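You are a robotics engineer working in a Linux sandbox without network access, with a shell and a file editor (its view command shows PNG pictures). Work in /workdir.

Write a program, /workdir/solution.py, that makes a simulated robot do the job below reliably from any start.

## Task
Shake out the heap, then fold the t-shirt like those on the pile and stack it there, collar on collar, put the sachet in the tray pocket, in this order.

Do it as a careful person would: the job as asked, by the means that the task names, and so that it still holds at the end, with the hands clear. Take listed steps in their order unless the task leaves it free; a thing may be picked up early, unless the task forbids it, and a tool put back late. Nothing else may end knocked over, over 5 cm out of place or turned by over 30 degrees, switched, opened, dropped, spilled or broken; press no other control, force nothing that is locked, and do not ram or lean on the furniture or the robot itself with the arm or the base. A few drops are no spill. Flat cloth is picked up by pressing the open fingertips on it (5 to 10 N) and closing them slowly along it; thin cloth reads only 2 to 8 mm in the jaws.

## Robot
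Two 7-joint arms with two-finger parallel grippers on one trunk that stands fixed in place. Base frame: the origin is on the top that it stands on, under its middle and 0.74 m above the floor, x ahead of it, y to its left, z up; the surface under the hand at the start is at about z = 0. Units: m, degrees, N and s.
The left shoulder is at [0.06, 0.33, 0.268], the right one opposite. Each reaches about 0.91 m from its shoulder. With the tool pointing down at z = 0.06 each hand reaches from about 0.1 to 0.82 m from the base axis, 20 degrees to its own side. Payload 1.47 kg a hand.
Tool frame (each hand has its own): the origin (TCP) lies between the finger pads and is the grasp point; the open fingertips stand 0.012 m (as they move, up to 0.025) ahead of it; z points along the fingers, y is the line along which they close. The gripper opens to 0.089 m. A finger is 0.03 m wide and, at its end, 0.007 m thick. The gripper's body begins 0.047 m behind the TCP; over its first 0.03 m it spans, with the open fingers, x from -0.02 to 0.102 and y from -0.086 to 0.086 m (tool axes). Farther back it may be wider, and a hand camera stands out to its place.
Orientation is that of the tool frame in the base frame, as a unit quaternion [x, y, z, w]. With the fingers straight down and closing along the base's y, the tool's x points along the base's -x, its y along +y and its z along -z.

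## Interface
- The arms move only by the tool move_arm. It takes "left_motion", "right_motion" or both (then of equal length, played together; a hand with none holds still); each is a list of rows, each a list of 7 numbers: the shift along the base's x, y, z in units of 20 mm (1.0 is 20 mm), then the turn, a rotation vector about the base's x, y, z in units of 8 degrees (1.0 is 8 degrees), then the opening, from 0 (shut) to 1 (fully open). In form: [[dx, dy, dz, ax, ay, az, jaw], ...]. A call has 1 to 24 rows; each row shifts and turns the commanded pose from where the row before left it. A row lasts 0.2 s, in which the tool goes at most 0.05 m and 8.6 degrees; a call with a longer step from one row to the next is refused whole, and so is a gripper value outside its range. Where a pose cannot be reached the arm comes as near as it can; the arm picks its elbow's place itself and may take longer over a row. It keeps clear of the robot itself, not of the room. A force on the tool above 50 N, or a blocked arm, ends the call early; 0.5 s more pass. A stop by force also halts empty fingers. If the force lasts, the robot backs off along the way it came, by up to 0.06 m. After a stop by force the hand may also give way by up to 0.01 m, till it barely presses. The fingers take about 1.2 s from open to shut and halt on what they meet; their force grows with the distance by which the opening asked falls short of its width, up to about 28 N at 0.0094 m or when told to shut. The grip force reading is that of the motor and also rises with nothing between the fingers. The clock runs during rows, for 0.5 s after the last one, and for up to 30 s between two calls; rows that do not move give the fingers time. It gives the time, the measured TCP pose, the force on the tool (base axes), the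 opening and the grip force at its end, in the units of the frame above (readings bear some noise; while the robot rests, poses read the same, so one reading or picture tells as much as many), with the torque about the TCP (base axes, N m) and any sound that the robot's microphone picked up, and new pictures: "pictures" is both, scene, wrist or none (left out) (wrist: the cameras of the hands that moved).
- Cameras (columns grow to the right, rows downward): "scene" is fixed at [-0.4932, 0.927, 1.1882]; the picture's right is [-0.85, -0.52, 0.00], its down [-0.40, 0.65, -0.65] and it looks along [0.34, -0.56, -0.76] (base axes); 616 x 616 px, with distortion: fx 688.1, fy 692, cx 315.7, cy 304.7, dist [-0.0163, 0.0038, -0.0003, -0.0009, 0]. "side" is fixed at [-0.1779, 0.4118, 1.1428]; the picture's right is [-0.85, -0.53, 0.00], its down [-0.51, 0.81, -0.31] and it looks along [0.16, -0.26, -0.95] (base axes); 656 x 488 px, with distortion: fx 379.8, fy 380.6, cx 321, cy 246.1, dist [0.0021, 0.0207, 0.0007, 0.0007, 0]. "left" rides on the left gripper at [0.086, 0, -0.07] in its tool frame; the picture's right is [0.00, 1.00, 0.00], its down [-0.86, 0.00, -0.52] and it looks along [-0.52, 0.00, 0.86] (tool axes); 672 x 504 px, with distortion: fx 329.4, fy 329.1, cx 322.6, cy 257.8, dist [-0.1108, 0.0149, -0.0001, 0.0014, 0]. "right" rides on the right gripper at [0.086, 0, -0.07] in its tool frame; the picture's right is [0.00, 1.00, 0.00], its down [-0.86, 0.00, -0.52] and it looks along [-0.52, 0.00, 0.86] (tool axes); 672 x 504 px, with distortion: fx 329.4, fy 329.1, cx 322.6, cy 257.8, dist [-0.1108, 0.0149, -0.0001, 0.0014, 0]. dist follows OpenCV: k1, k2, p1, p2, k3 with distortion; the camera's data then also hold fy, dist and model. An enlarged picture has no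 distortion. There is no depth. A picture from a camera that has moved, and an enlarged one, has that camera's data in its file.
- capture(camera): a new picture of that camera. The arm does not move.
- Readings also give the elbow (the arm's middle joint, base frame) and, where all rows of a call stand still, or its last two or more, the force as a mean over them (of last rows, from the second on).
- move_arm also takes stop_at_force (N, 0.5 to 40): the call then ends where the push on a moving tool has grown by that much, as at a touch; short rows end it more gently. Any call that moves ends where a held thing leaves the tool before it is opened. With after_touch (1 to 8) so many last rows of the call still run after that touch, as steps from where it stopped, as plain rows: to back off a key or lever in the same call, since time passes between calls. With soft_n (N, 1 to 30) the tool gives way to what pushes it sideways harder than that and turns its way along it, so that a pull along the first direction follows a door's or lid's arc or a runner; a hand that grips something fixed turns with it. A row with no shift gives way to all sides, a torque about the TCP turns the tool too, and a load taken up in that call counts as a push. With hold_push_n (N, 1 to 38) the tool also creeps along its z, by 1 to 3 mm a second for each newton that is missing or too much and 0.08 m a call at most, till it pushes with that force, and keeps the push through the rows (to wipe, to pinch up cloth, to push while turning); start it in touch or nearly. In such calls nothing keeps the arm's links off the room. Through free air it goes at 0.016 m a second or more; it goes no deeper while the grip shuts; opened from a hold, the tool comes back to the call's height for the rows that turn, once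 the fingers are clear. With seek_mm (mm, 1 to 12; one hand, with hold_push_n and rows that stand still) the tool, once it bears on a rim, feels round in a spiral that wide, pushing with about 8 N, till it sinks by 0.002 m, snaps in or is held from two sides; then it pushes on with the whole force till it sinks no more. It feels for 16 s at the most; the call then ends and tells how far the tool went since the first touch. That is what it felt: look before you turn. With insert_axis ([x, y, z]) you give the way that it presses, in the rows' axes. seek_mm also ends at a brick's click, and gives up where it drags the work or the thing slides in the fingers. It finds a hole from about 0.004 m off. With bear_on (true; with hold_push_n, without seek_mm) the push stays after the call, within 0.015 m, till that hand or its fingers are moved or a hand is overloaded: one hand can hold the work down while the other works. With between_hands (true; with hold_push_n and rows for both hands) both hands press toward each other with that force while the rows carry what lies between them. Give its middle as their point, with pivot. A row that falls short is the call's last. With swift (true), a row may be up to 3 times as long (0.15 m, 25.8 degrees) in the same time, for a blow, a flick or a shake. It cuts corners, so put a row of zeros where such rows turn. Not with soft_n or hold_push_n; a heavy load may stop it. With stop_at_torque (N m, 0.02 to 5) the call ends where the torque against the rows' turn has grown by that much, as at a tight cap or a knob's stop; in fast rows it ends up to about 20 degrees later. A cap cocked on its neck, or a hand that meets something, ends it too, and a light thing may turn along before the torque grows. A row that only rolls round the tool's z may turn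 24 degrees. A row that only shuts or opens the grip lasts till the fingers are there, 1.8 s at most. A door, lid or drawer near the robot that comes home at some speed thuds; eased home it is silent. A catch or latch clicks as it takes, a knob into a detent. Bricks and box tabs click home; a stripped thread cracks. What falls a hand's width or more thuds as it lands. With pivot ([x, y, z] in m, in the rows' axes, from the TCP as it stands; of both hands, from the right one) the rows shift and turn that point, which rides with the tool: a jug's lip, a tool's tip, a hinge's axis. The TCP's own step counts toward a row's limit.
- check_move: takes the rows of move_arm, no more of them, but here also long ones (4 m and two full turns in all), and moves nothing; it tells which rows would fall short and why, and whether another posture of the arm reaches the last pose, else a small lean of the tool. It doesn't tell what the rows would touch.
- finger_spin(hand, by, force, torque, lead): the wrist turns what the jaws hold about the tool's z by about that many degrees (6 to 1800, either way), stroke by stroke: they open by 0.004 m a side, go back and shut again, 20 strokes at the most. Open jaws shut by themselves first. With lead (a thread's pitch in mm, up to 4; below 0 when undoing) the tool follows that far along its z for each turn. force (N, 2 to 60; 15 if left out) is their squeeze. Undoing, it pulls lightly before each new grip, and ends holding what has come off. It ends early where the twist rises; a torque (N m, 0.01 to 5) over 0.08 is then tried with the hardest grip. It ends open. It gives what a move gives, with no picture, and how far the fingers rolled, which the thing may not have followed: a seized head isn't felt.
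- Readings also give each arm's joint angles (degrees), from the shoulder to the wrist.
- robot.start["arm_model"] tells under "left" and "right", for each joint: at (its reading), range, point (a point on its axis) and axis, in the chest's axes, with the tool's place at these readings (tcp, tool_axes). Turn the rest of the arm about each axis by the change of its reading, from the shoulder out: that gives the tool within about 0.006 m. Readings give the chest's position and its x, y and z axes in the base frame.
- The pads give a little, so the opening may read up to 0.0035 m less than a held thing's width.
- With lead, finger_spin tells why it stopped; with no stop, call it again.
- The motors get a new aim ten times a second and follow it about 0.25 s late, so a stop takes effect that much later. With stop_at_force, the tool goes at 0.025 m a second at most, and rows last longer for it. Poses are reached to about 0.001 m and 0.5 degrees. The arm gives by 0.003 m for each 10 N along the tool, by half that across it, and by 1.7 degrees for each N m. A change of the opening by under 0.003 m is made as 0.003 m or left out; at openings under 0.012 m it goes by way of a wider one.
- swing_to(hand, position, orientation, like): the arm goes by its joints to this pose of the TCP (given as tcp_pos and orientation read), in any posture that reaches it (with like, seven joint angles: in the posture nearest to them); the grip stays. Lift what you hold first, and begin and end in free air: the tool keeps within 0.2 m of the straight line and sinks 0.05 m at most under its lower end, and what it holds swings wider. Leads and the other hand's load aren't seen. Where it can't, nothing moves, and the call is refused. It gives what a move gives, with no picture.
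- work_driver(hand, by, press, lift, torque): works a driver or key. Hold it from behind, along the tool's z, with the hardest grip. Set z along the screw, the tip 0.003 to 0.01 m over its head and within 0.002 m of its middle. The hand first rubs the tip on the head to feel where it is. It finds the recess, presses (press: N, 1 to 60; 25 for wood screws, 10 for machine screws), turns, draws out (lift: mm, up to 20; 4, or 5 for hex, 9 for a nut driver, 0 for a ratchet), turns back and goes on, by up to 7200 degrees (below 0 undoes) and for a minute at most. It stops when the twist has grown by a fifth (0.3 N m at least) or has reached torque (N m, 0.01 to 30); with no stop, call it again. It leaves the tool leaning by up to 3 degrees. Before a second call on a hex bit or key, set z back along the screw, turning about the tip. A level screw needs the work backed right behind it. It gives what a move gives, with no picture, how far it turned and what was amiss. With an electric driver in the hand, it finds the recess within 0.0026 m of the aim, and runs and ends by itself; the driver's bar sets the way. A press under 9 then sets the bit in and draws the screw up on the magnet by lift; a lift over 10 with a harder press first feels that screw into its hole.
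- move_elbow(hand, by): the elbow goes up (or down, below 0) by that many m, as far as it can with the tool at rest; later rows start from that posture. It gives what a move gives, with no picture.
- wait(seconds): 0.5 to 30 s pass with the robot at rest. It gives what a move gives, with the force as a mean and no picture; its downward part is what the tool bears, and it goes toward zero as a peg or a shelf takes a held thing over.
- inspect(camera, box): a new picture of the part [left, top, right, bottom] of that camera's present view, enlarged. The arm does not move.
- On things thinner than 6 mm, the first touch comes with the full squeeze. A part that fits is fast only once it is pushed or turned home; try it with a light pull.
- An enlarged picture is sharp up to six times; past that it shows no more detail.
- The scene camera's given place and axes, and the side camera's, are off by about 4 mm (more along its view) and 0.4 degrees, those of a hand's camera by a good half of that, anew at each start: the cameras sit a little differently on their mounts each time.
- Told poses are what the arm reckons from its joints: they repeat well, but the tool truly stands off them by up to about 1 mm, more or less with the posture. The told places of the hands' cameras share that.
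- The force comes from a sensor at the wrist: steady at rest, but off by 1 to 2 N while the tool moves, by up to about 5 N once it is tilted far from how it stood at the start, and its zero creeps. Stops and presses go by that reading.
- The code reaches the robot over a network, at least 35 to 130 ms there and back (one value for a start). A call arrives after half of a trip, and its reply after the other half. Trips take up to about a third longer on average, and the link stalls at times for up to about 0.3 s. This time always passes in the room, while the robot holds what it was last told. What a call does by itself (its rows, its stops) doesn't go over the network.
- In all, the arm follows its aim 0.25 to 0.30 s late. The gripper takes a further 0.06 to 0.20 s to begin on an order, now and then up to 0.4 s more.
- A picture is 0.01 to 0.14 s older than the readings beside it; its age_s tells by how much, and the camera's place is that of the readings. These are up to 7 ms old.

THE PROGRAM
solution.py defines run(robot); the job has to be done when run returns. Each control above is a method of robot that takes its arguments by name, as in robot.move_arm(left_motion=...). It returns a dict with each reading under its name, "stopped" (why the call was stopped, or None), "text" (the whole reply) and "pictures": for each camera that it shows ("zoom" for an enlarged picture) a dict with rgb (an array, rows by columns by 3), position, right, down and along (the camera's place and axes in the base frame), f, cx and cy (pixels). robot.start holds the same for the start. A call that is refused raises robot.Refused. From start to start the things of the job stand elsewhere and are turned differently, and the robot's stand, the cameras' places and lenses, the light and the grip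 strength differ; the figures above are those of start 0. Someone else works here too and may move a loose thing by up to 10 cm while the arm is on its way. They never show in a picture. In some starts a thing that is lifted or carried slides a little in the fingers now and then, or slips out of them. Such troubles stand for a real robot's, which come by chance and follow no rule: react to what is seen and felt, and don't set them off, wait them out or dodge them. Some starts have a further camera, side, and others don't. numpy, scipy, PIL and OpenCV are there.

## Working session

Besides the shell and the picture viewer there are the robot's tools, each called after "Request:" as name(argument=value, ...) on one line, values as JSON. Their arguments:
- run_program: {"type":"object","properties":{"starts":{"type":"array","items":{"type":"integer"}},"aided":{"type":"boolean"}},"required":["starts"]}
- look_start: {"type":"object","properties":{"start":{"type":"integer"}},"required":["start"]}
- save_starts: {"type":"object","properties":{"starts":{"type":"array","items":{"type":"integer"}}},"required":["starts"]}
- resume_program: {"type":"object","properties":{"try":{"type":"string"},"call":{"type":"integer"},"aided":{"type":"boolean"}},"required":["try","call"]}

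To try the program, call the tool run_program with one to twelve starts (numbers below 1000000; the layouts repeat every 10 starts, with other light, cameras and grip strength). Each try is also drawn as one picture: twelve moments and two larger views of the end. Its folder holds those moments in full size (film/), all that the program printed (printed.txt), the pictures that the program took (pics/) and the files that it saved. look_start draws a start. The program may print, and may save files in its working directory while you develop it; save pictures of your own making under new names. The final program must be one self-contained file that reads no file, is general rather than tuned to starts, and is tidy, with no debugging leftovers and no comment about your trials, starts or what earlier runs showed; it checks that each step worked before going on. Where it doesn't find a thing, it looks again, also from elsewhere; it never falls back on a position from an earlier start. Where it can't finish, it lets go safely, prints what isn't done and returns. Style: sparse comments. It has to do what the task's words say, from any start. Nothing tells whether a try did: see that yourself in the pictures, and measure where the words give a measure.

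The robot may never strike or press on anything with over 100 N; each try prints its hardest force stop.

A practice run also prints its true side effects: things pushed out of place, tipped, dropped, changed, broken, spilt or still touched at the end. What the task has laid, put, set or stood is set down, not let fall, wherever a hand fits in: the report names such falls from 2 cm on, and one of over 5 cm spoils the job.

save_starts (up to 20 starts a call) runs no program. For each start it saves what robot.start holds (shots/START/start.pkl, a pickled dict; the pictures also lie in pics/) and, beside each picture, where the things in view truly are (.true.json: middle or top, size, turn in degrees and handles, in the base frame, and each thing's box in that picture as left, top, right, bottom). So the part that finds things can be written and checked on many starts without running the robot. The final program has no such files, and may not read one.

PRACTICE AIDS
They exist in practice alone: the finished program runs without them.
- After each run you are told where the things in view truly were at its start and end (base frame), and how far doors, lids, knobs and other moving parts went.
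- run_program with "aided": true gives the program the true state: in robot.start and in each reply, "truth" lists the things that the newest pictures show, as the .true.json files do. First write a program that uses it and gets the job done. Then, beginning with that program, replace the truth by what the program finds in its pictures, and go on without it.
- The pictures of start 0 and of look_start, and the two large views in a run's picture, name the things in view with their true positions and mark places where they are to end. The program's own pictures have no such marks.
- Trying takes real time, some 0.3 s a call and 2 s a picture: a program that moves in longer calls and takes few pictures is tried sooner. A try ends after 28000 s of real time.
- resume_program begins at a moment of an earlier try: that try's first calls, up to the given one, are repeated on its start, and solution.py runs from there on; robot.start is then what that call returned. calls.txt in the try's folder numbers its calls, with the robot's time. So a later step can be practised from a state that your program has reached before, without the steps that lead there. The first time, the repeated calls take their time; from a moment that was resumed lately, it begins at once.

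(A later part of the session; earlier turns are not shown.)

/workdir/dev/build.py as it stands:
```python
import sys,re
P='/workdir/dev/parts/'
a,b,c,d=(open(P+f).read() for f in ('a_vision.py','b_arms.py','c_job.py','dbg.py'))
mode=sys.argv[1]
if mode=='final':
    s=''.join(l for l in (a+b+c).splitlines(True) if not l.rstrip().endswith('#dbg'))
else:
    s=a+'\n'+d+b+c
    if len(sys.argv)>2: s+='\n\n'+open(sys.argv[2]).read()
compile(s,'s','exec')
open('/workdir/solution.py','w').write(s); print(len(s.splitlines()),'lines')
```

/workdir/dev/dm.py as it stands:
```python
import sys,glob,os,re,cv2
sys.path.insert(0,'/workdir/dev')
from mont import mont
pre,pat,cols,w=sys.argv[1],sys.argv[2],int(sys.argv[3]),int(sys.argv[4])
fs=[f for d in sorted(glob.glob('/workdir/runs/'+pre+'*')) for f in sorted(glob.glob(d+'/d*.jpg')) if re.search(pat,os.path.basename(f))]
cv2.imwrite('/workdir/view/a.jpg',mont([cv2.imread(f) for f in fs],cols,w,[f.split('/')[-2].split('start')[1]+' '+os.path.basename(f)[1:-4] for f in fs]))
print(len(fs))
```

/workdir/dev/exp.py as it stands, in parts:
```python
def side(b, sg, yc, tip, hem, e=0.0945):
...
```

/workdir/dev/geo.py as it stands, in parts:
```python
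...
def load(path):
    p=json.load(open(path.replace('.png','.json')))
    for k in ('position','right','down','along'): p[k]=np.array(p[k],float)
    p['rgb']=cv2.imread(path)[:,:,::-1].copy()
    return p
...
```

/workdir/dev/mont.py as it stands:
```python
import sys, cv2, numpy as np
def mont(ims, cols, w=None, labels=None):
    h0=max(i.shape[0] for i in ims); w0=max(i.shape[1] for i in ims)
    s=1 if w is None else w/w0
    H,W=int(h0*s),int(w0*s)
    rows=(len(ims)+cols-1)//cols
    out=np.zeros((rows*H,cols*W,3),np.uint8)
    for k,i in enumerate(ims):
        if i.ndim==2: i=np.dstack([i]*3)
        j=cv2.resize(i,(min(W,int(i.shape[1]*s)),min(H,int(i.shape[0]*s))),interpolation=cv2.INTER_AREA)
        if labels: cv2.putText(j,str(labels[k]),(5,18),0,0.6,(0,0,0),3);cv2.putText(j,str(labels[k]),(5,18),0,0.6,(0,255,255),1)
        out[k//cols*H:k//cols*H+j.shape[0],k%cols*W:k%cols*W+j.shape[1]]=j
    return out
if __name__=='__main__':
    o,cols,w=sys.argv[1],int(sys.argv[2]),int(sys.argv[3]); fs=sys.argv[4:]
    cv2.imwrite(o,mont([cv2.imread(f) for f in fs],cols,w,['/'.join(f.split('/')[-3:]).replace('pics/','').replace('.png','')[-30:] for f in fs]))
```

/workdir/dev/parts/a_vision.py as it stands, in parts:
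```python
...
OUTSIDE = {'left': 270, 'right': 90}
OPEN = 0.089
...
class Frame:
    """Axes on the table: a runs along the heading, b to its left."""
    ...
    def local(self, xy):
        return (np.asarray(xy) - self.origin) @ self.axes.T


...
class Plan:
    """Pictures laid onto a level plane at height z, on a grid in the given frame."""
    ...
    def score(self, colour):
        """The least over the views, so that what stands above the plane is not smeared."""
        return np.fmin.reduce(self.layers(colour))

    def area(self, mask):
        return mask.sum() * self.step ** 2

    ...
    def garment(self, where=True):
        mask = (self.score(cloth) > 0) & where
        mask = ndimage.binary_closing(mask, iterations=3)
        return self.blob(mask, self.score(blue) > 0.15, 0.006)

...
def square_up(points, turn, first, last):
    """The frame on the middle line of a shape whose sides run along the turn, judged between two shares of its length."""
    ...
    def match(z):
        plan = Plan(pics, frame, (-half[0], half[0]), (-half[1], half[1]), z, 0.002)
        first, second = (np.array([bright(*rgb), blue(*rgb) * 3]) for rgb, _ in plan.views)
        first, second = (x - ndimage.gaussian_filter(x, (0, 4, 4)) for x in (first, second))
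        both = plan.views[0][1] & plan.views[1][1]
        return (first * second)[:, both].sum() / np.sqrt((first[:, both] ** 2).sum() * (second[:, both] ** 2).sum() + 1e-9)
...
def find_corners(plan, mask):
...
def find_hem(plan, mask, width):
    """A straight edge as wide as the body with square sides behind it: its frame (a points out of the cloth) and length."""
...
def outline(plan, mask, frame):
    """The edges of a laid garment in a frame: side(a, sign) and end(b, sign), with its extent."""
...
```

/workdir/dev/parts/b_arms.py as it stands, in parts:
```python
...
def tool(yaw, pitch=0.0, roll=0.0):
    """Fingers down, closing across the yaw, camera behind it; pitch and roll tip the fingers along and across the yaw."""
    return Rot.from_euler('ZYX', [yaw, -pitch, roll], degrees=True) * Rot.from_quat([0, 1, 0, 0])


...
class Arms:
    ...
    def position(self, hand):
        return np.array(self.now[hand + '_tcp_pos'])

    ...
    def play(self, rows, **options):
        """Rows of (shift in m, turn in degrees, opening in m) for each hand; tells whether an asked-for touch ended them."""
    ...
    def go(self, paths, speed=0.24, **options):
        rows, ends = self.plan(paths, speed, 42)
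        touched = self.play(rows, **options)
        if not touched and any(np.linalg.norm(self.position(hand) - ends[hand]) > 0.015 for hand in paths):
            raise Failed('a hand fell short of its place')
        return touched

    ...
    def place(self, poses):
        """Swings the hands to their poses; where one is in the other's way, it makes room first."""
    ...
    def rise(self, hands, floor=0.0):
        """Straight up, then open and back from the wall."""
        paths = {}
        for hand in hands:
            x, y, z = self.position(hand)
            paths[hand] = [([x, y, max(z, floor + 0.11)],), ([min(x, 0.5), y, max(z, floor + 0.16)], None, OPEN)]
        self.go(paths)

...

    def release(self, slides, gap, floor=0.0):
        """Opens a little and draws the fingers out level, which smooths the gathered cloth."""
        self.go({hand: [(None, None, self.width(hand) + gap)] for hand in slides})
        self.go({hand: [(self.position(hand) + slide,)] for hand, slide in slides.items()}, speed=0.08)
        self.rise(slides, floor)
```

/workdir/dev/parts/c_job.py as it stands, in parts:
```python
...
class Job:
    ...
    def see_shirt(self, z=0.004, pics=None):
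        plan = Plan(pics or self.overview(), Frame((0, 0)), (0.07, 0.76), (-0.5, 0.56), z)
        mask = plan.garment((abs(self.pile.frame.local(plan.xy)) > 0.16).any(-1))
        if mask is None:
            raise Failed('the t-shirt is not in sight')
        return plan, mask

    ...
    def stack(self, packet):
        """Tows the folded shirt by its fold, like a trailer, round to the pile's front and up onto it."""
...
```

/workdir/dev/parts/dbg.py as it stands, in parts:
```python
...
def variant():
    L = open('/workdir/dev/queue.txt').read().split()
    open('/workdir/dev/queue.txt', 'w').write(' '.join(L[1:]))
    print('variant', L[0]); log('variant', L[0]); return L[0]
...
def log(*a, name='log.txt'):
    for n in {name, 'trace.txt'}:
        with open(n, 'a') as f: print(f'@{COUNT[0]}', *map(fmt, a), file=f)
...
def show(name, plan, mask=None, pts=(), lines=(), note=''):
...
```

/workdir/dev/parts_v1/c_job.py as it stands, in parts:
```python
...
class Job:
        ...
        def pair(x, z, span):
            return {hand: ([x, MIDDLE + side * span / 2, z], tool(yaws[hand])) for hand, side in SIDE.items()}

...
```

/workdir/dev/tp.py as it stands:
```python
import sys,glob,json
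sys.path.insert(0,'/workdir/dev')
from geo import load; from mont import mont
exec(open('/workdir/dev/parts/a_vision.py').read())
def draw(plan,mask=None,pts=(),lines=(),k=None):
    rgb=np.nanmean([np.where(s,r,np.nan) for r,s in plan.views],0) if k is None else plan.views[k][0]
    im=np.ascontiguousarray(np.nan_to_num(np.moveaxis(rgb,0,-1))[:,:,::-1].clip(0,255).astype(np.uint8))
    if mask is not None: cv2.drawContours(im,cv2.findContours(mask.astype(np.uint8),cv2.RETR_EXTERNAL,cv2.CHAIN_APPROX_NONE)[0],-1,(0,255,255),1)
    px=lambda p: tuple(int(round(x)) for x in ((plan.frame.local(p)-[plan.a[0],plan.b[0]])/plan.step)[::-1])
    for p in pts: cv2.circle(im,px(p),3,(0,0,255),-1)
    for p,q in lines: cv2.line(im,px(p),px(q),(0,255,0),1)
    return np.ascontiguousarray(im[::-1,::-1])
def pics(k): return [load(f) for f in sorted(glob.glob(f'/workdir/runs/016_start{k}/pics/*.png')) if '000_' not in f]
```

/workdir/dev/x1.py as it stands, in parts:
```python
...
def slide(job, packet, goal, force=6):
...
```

View /workdir/view/a.jpg

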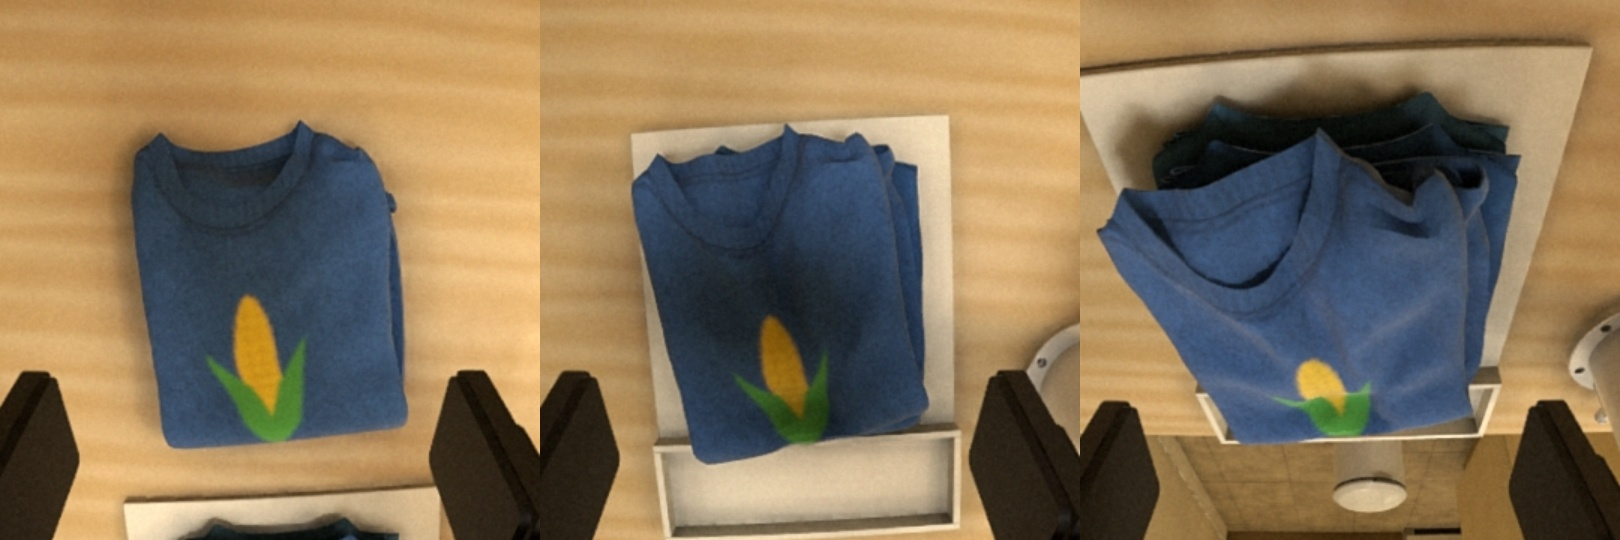

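```bash
cd /workdir && python - <<'E'
import cv2,glob,sys,re
import numpy as np
sys.path.insert(0,'dev')
from mont import mont
def pad(f):
    im=cv2.imread(f); c=np.zeros((540,580,3),np.uint8); im=im[:540,:580]; c[:im.shape[0],:im.shape[1]]=im; return c
ims=[];lab=[]
for d in sorted(glob.glob('runs/019*')+glob.glob('runs/020*')):
    fs=sorted(glob.glob(d+'/d*.jpg'),key=lambda f:int(re.search(r'/d(\d+)',f)[1]))
    for i,f in enumerate(fs):
        if 'packet' in f:
            for g in fs[i-3:i+1]: ims.append(pad(g)); lab.append(d[-2:]+g.split('/')[-1][:-4])
print(len(ims))
cv2.imwrite('view/a.jpg',mont(ims[:32],8,250,lab))
E
grep -h "side \[" runs/019*/log.txt runs/020*/log.txt | cut -c1-100 | head -50
```

```text
12
@119 d09 side [-0.01  -0.004 -0.004 -0.004 -0.004 -0.004 -0.004 -0.003]
@131 d10 side [-0.021 -0.018 -0.015 -0.011 -0.011 -0.01  -0.011 -0.009]
@903 d84 side [-0.007 -0.004 -0.002 -0.002 -0.002 -0.002 -0.002 -0.006]
@915 d85 side [ 0.001  0.003  0.004  0.002 -0.     0.     0.002  0.002]
@472 d44 side [-0.002  0.001 -0.    -0.003 -0.005 -0.006 -0.01  -0.012]
@484 d45 side [-0.009 -0.007 -0.006 -0.007 -0.009 -0.013 -0.014 -0.016]
```

View /workdir/view/a.jpg

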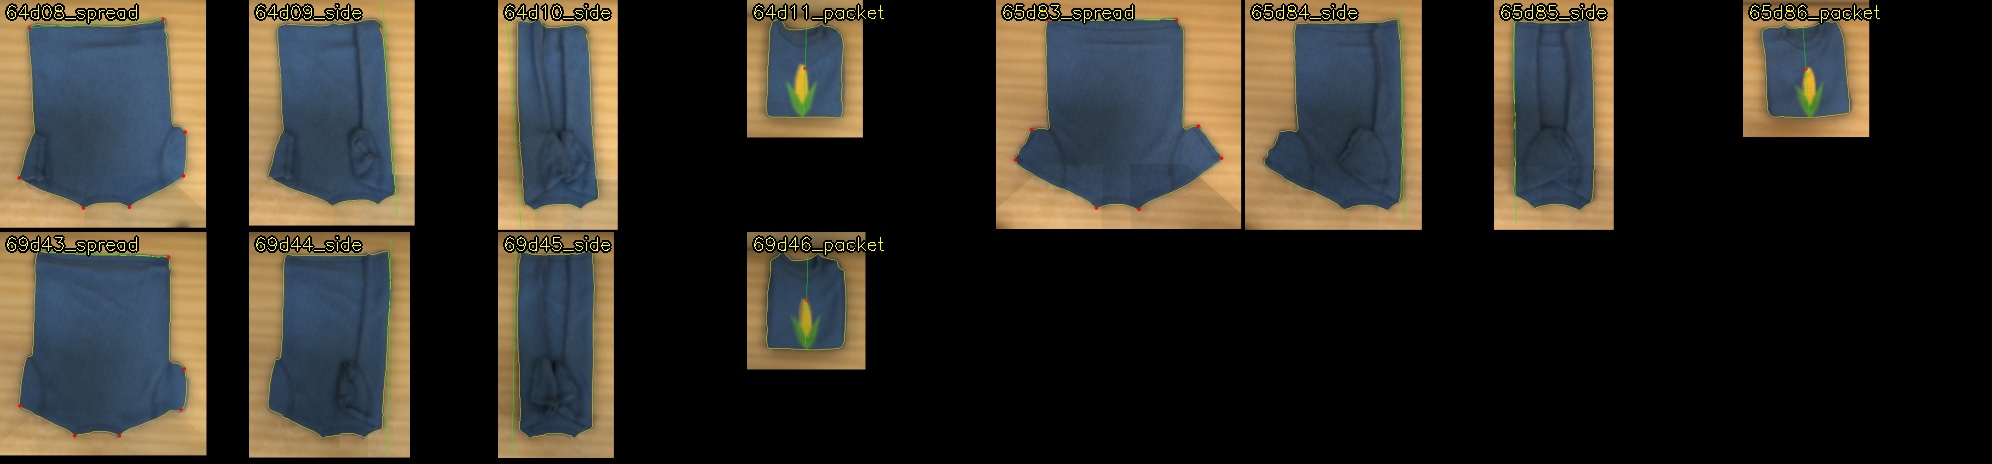

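```bash
cd /workdir && ls runs/019_start50 | head -20; sed -n 1,14p runs/019_start50/log.txt | cut -c1-200; python - <<'E'
import cv2,glob,sys,re
import numpy as np
sys.path.insert(0,'dev')
from mont import mont
def pad(f):
    im=cv2.imread(f); c=np.zeros((560,600,3),np.uint8); im=im[:560,:600]; c[:im.shape[0],:im.shape[1]]=im; return c
ims=[];lab=[]
for d in sorted(glob.glob('runs/020*')):
    L=[l for l in open(d+'/log.txt').read().splitlines() if 'flat' not in l]
    for i,l in enumerate(L[:-2]):
        m=re.match(r'@(\d+) (d\d+) spread \[(\w+), \{',l)
        if m and 'span' in L[i+1] and re.match(r'@\d+ d\d+ spread',L[i+2]):
            n=L[i+2].split()[1]
            ims+=[pad(f'{d}/{m[2]}_spread.jpg'),pad(f'{d}/{n}_spread.jpg')]; lab+=[d[-2:]+m[2],L[i+1].split()[-1]]
print(len(ims)//2)
cv2.imwrite('view/a.jpg',mont(ims[:60],10,195,lab))
E
```

```text
calls.txt
d01_pile.jpg
d02_pocket.jpg
d03_sachet.jpg
d04_sachet.jpg
d05_sachet.jpg
d06_pocket.jpg
d07_sachet.jpg
d08_sachet.jpg
d09_pocket.jpg
d10_sachet.jpg
d11_sachet.jpg
d12_sachet.jpg
d13_pocket2.jpg
d14_pocket.jpg
d15_sachet.jpg
film
film.png
log.txt
pics
@4 wall 0.700
@8 d01 pile {frame: F([0.165 0.547] 3.7), width: 0.181, length: 0.228, z: 0.036, fill: 0.948, out: 0.002, motif: [-0.071  0.003]}
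@10 d02 pocket {frame: F([-0.048  0.539] 0.8), length: 0.252, depth: 0.093}
@12 d03 sachet {at: [ 0.075 -0.152], turn: -19.983, z: 0.012, length: 0.068, width: 0.042, whole: True, floor: 0.000}
@15 take right 270 12
@17 d04 sachet {at: [ 0.072 -0.155], turn: -20.225, z: 0.012, length: 0.067, width: 0.044, whole: True, floor: 0.000}
@19 d05 sachet {at: [ 0.072 -0.155], turn: -19.983, z: 0.012, length: 0.066, width: 0.045, whole: True, floor: 0.000}
@22 grip 0.070 0.066
@29 d06 pocket {frame: F([-0.048  0.539] 0.9), length: 0.252, depth: 0.093}
@29 refused swing_to left [0.383, 0.030, 0.315] it found no way there; nothing moved
@32 d07 sachet {at: [0.421 0.033], turn: 118.610, z: 0.012, length: 0.067, width: 0.042, whole: True, floor: 0.000}
@34 take left 90 0
@36 d08 sachet {at: [0.419 0.032], turn: 118.610, z: 0.012, length: 0.068, width: 0.043, whole: True, floor: 0.000}
@38 FAILED the sachet has moved
33
```

View /workdir/view/a.jpg

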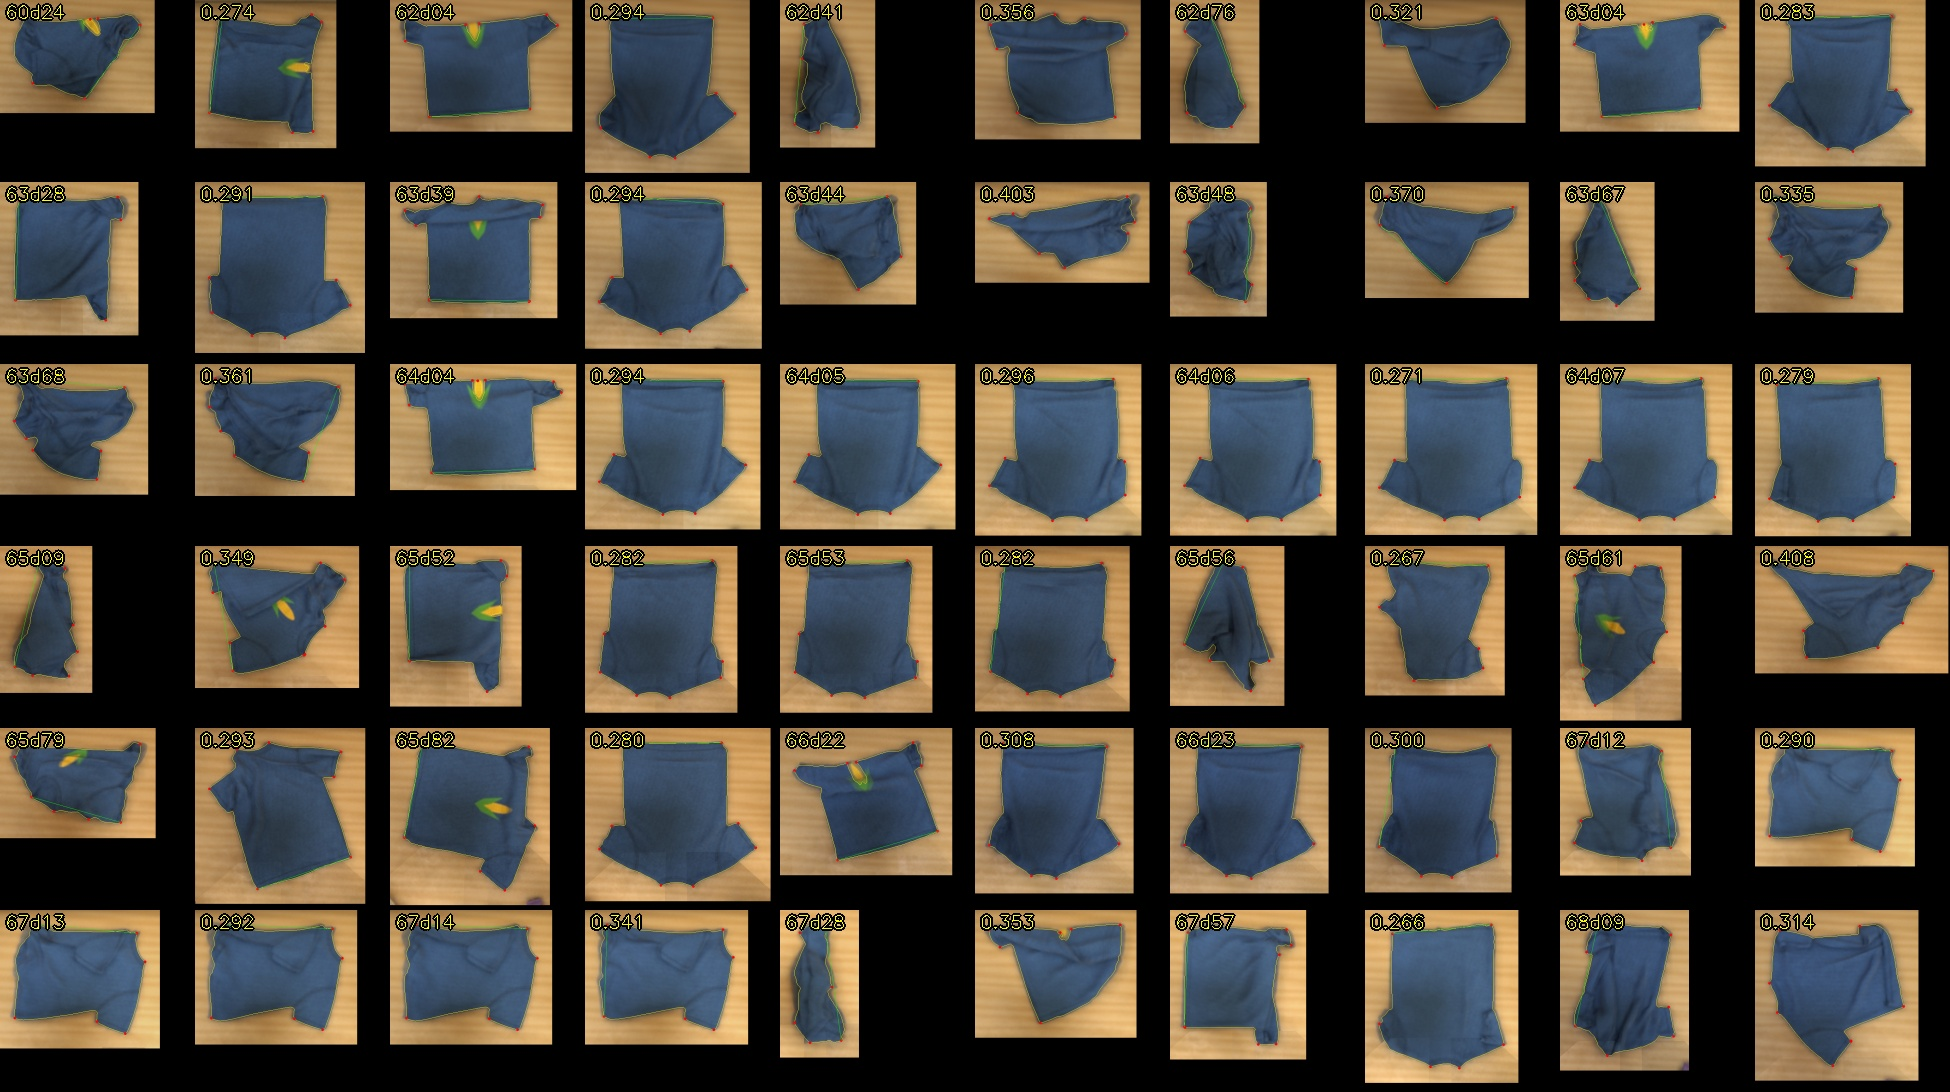

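```bash
cd /workdir && python - <<'E'
p='dev/parts/b_arms.py'; s=open(p).read()
s=s.replace('''    def release(self, slides''','''    def slide(self, hand, path, opening=OPEN, thickness=0.004):
        """Presses the fingertips on cloth at the first (place, yaw) and slides it along the table through the others."""
        at, yaw = path[0]
        self.place({hand: ([min(at[0], 0.54), at[1], 0.15], tool(yaw))})
        tips = 0.025 - 0.013 * (opening / OPEN) ** 2
        self.go({hand: [([*at, 0.085], None, opening), ([*at, thickness + tips + 0.003],)]})
        self.play({hand: [[0] * 6 + [opening]] * 8}, hold_push_n=6)
        z = self.position(hand)[2]
        self.play(self.plan({hand: [([*at, z], tool(yaw)) for at, yaw in path[1:]]}, 0.14, 25)[0], hold_push_n=6)
        self.rise([hand])

    def release(self, slides''')
open(p,'w').write(s)
E
cat > dev/x2.py <<'E'
def state(job):
    plan, mask = job.see_shirt()
    hem = find_hem(plan, mask, 1.75 * job.pile.width)
    show('spread', plan, mask, find_corners(plan, mask), [], [hem and vars(hem)])
    flat = outline(plan, mask, square_up(plan.xy[mask], hem.frame.turn if hem else 0, 0.55, 0.95))
    log(flat.frame, [flat.side(flat.hem - np.arange(0.25, 0.38, 0.01), sign).max() for sign in (1, -1)], plan.area(mask))
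    return flat
def pull(job, flat, sign, by):
    hand = 'left' if sign > 0 else 'right'
    a = flat.hem - 0.30
    b = min(flat.side(a + d, sign) for d in (-0.025, 0.025)) - 0.022
    at = flat.frame(a, sign * b)
    log('pull', at)
    yaw = OUTSIDE[hand] + flat.frame.turn
    job.arms.slide(hand, [(at, yaw), (at + [0.0, sign * by], yaw)], 0.045)
def run(robot):
    v = variant()
    job = Job(robot); arms = job.arms
    arms.wall = 0.698
    job.pile = pile = SimpleNamespace(frame=Frame([0.151, 0.581], 4.8), width=0.179, length=0.226, z=0.042)
    pull(job, state(job), 1, 0.12)
    pull(job, state(job), -1, 0.12)
    state(job)
E
echo "a" > dev/queue.txt; python dev/build.py dev dev/x2.py
```

```text
1077 lines
```

Request:
resume_program(try="020_start64", call=69, aided=true)

```text
start 64: the program ran to its end; ended at 180 s after 18 calls; force stops 0; side effects: none; picture: runs/024_start64/film.png
truly, at the start (base frame, m): blue t-shirt middle [0.336, -0.162, 0.028], its own corners (two of the hem, then the upper outer ends) [[0.272, -0.146, 0.002], [0.304, -0.233, 0.002], [0.335, -0.259, 0.001], [0.289, -0.081, 0.001]], the middle of its top edge [0.436, -0.179, 0.002], 20% lying open; sachet middle [0.11, -0.163, 0.011], turned -64.0 degrees; tray pocket top [-0.015, 0.571, 0.008], turned 93.0 degrees
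truly, at the end (base frame, m): blue t-shirt middle [0.368, 0.019, 0.004], its own corners (two of the hem, then the upper outer ends) [[0.58, 0.183, 0.016], [0.586, -0.111, 0.021], [0.295, -0.176, 0.009], [0.249, 0.258, 0.007]], the middle of its top edge [0.172, 0.007, 0.002], 96% lying open; sachet middle [0.11, -0.163, 0.011], turned -64.0 degrees; tray pocket top [-0.015, 0.571, 0.008], turned 93.0 degrees
variant a
```

```bash
cd /workdir; cat runs/024_start64/trace.txt | grep -v TRUTH | cut -c1-170 | head -44; python dev/dm.py 024 . 3 500
```

```text
@0 variant a
@1 capture t=None real=1.1
@2 capture t=None real=1.1
@2 d01 spread [{frame: F([0.633 0.027] -0.4), span: 0.296, score: 0.854}]
@2 F([0.416 0.02 ] 2.3) [0.244, 0.180] 0.138
@2 pull [0.317 0.214]
@3 swing_to t=155.8 real=2.6
     l [0.3172, 0.2137, 0.1493] w=0.0887 g=0.1 F=[0.3, 0.6, -0.2] q=[24, -32, 0, 160, 0, 52, 116]
@4 move_arm t=157.3 real=3.6
     l [0.317, 0.214, 0.0294] w=0.0452 g=0.1 F=[0.1, 0.3, -0.4] q=[23, -9, 1, 167, 0, 22, 116]
@5 move_arm t=159.6 real=15.2
     l [0.3173, 0.2143, 0.0261] w=0.0455 g=1.1 F=[-1.3, 0.0, 7.1] q=[23, -8, 1, 167, 1, 20, 116]
@6 move_arm t=161.3 real=12.0
     l [0.3178, 0.3333, 0.026] w=0.0455 g=1.1 F=[0.2, -2.2, 6.8] q=[9, -13, -12, 172, -7, 21, 96]
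@7 move_arm t=164.2 real=6.6
     l [0.3156, 0.3345, 0.1573] w=0.0887 g=0.0 F=[0.2, 0.2, -0.7] q=[7, -40, -8, 163, -6, 58, 96]
@8 swing_to t=165.9 real=2.5
     l [0.3027, 0.1598, 0.4154] w=0.0887 g=0.0 F=[0.0, 0.5, -0.4] q=[51, -52, 2, 136, -24, 77, 54]
@9 capture t=None real=2.0
@10 capture t=None real=1.0
@10 d02 spread [{frame: F([0.612 0.097] -7.9), span: 0.304, score: 0.898}]
@10 F([0.398 0.117] -6.1) [0.249, 0.221] 0.144
@10 pull [ 0.292 -0.055]
@11 swing_to t=169.0 real=3.1
     r [0.2922, -0.0541, 0.1505] w=0.0887 g=0.0 F=[-0.2, -0.1, 0.1] q=[46, -15, 4, 146, 2, 49, 145]
@12 move_arm t=170.5 real=4.7
     r [0.2914, -0.0547, 0.0285] w=0.0445 g=0.1 F=[-0.1, -0.2, 0.9] q=[44, 4, 5, 152, 0, 24, 146]
@13 move_arm t=172.8 real=19.1
     r [0.2915, -0.0543, 0.0272] w=0.0448 g=0.1 F=[-0.6, -0.5, 5.3] q=[44, 4, 5, 152, 0, 23, 146]
@14 move_arm t=174.6 real=14.7
     r [0.2932, -0.1727, 0.027] w=0.0448 g=1.2 F=[0.2, 1.9, 6.5] q=[36, -8, -2, 168, -1, 21, 131]
@15 move_arm t=176.1 real=6.9
     r [0.2911, -0.1753, 0.1571] w=0.0887 g=0.1 F=[0.1, -0.3, -0.3] q=[34, -34, 0, 160, 0, 55, 130]
@16 swing_to t=179.2 real=3.9
     r [0.3027, -0.1, 0.4151] w=0.0887 g=0.0 F=[-0.1, 0.9, 0.0] q=[58, -42, 2, 130, -26, 76, 63]
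@17 capture t=None real=1.2
@18 capture t=None real=1.0
@18 d03 spread [{frame: F([0.591 0.037] 2.1), span: 0.298, score: 0.905}]
@18 F([0.376 0.019] 4.9) [0.254, 0.225] 0.143
3
```

View /workdir/view/a.jpg

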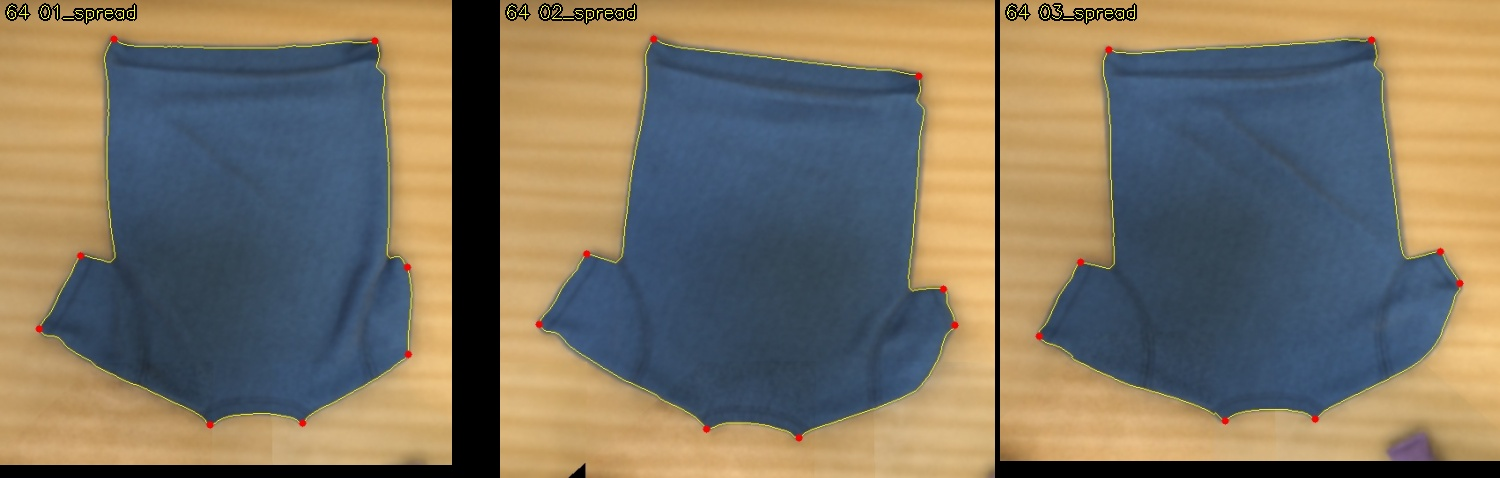

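```bash
cd /workdir && cat dev/geo.py | head -20; nproc; cat > dev/mkset.py <<'E'
import sys,glob,pickle,os
sys.path.insert(0,'/workdir/dev')
from tp import *
from multiprocessing import Pool
import warnings; warnings.simplefilter('ignore')
def one(pair):
    pics=[load(f) for f in pair]
    plan=Plan(pics,Frame((0,0)),(0.07,0.76),(-0.5,0.44),0.004)
    mask=plan.garment()
    if mask is None: return None
    return dict(name=pair[0].split('/')[-3][-2:]+'_'+os.path.basename(pair[0])[:3],mask=np.packbits(mask),shape=mask.shape,motif=np.packbits(mask&(plan.score(motif)>0)),jpg=cv2.imencode('.jpg',draw(plan))[1],area=plan.area(mask))
pairs=[]
for d in sorted(glob.glob('/workdir/runs/'+sys.argv[1]+'*')):
    fs=sorted(glob.glob(d+'/pics/*.png'),key=lambda f:int(os.path.basename(f).split('_')[0]))
    for f,g in zip(fs,fs[1:]):
        if f.endswith('left.png') and g.endswith('right.png') and '000_' not in f:
            p,q=(json.load(open(x[:-3]+'json')) for x in (f,g))
            if abs(p['position'][2]-0.52)<0.02 and abs(q['position'][2]-0.52)<0.02: pairs.append((f,g))
print(len(pairs))
with Pool(8) as P: R=[r for r in P.map(one,pairs) if r]
out=[]
for r in R:
    if out and r['name'][:2]==out[-1]['name'][:2] and np.unpackbits(r['mask']^out[-1]['mask']).sum()<6000: continue
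    out.append(r)
pickle.dump(out,open('/workdir/dev/set'+sys.argv[1]+'.pkl','wb')); print(len(out))
E
time python dev/mkset.py 020
```

```text
import json, numpy as np, cv2, pickle
def load(path):
    p=json.load(open(path.replace('.png','.json')))
    for k in ('position','right','down','along'): p[k]=np.array(p[k],float)
    p['rgb']=cv2.imread(path)[:,:,::-1].copy()
    return p
def project(p,X):
    X=np.asarray(X,float); d=X-p['position']
    z=d@p['along']; z=np.where(z>1e-4,z,1e-4)
    x=d@p['right']/z; y=d@p['down']/z
    k=p.get('dist')
    if k is not None:
        r2=np.minimum(x*x+y*y,3.0); g=1+k[0]*r2+k[1]*r2**2+k[4]*r2**3
        x,y=x*g+2*k[2]*x*y+k[3]*(r2+2*x*x), y*g+k[2]*(r2+2*y*y)+2*k[3]*x*y
    return np.stack([p['f']*x+p['cx'],p.get('fy',p['f'])*y+p['cy']],-1)
def ray(p,uv):
    uv=np.asarray(uv,float).reshape(-1,1,2)
    K=np.array([[p['f'],0,p['cx']],[0,p.get('fy',p['f']),p['cy']],[0,0,1]])
    n=cv2.undistortPointsIter(uv,K,np.array(p.get('dist',np.zeros(5)),float),None,None,(3,30,1e-9)).reshape(-1,2)
    return n[:,:1]*p['right']+n[:,1:]*p['down']+p['along']
2
459
336
real	1m17.121s
user	2m16.278s
sys	0m10.773s
```

```bash
cd /workdir && cat > dev/hemfit.py <<'E'
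import sys,pickle
sys.path.insert(0,'/workdir/dev')
from tp import *
from scipy.signal import fftconvolve
def getset(name):
    for r in pickle.load(open(f'/workdir/dev/set{name}.pkl','rb')):
        plan=Plan([],Frame((0,0)),(0.07,0.76),(-0.5,0.44),0.004)
        n=r['shape'][0]*r['shape'][1]
        yield r,plan,np.unpackbits(r['mask'])[:n].reshape(r['shape'])>0,np.unpackbits(r['motif'])[:n].reshape(r['shape'])>0
def tee(a,b,grow=0.0):
    b=abs(b)-grow
    return (a<grow)&(a>-0.44-grow)&(b<np.interp(-a,[0.245-grow,0.246-grow,0.33,0.44+grow],[0.157,0.195,0.245,0.05]))
def fit(plan,mask,printed):
    step=0.005
    small=cv2.resize(mask.astype(np.float32),None,fx=0.2,fy=0.2,interpolation=cv2.INTER_AREA)
    grid=np.stack(np.meshgrid(*[np.arange(-92,93)*step]*2,indexing='ij'),-1)
    padded=np.pad(small,92)
    best=[]
    for turn in range(0,360,4):
        a,b=np.moveaxis(Frame((0,0),turn).local(grid),-1,0)
        depth=np.minimum(-a,0.157-abs(b))
        w=np.where(tee(a,b,0.005),0.0,-1.0)/0.03
        rim=(depth>0)&(depth<0.04)&(a>-0.18)
        w+=rim/(rim.sum()*step**2)
        w[(depth<-0.004)&(depth>-0.03)&(a>-0.18)]=-1/0.012
        s=cv2.matchTemplate(padded,(w*step**2+step**2/0.03).astype(np.float32),cv2.TM_CCORR)-small.sum()*step**2/0.03
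        i,j=np.unravel_index(s.argmax(),s.shape)
        best.append((s[i,j],Frame(plan.xy[min(i*5+2,mask.shape[0]-1),min(j*5+2,mask.shape[1]-1)],turn)))
    return max(best,key=lambda x:x[0])
if __name__=='__main__':
    R=[]
    for r,plan,mask,pr in getset('020'):
        if r['area']<0.055: continue
        s,f=fit(plan,mask,pr); old=find_hem(plan,mask,0.315)
        im=cv2.imdecode(r['jpg'],1)
        px=lambda p:(int(mask.shape[1]-1-(p[1]+0.5)*1000),int(mask.shape[0]-1-(p[0]-0.07)*1000))
        P=[px(f(a,b)) for a,b in [(-.18,.157),(0,.157),(0,-.157),(-.18,-.157)]]
        cv2.polylines(im,[np.array(P)],False,(0,255,0),4)
        R.append((s,im[:,100:780],f"{r['name']} {s:.2f}{'*' if old else ''}",r['area']))
    R.sort(key=lambda x:-x[0]); pickle.dump([(a,cv2.resize(b,None,fx=.4,fy=.4,interpolation=cv2.INTER_AREA),c,d) for a,b,c,d in R],open('/workdir/dev/fits.pkl','wb'))
    print(len(R),np.histogram([x[0] for x in R],np.arange(0,1.05,.1))[0])
E
time python dev/hemfit.py; python - <<'E'
import pickle,sys,cv2
sys.path.insert(0,'/workdir/dev')
from mont import mont
R=pickle.load(open('/workdir/dev/fits.pkl','rb'))[20:92]
cv2.imwrite('/workdir/view/a.jpg',mont([r[1] for r in R],12,165,[r[2] for r in R]))
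E
```

```text
182 [ 0  0  0  2 27 36 40 24 27 26]
real	1m28.691s
user	1m26.103s
sys	0m1.005s
```

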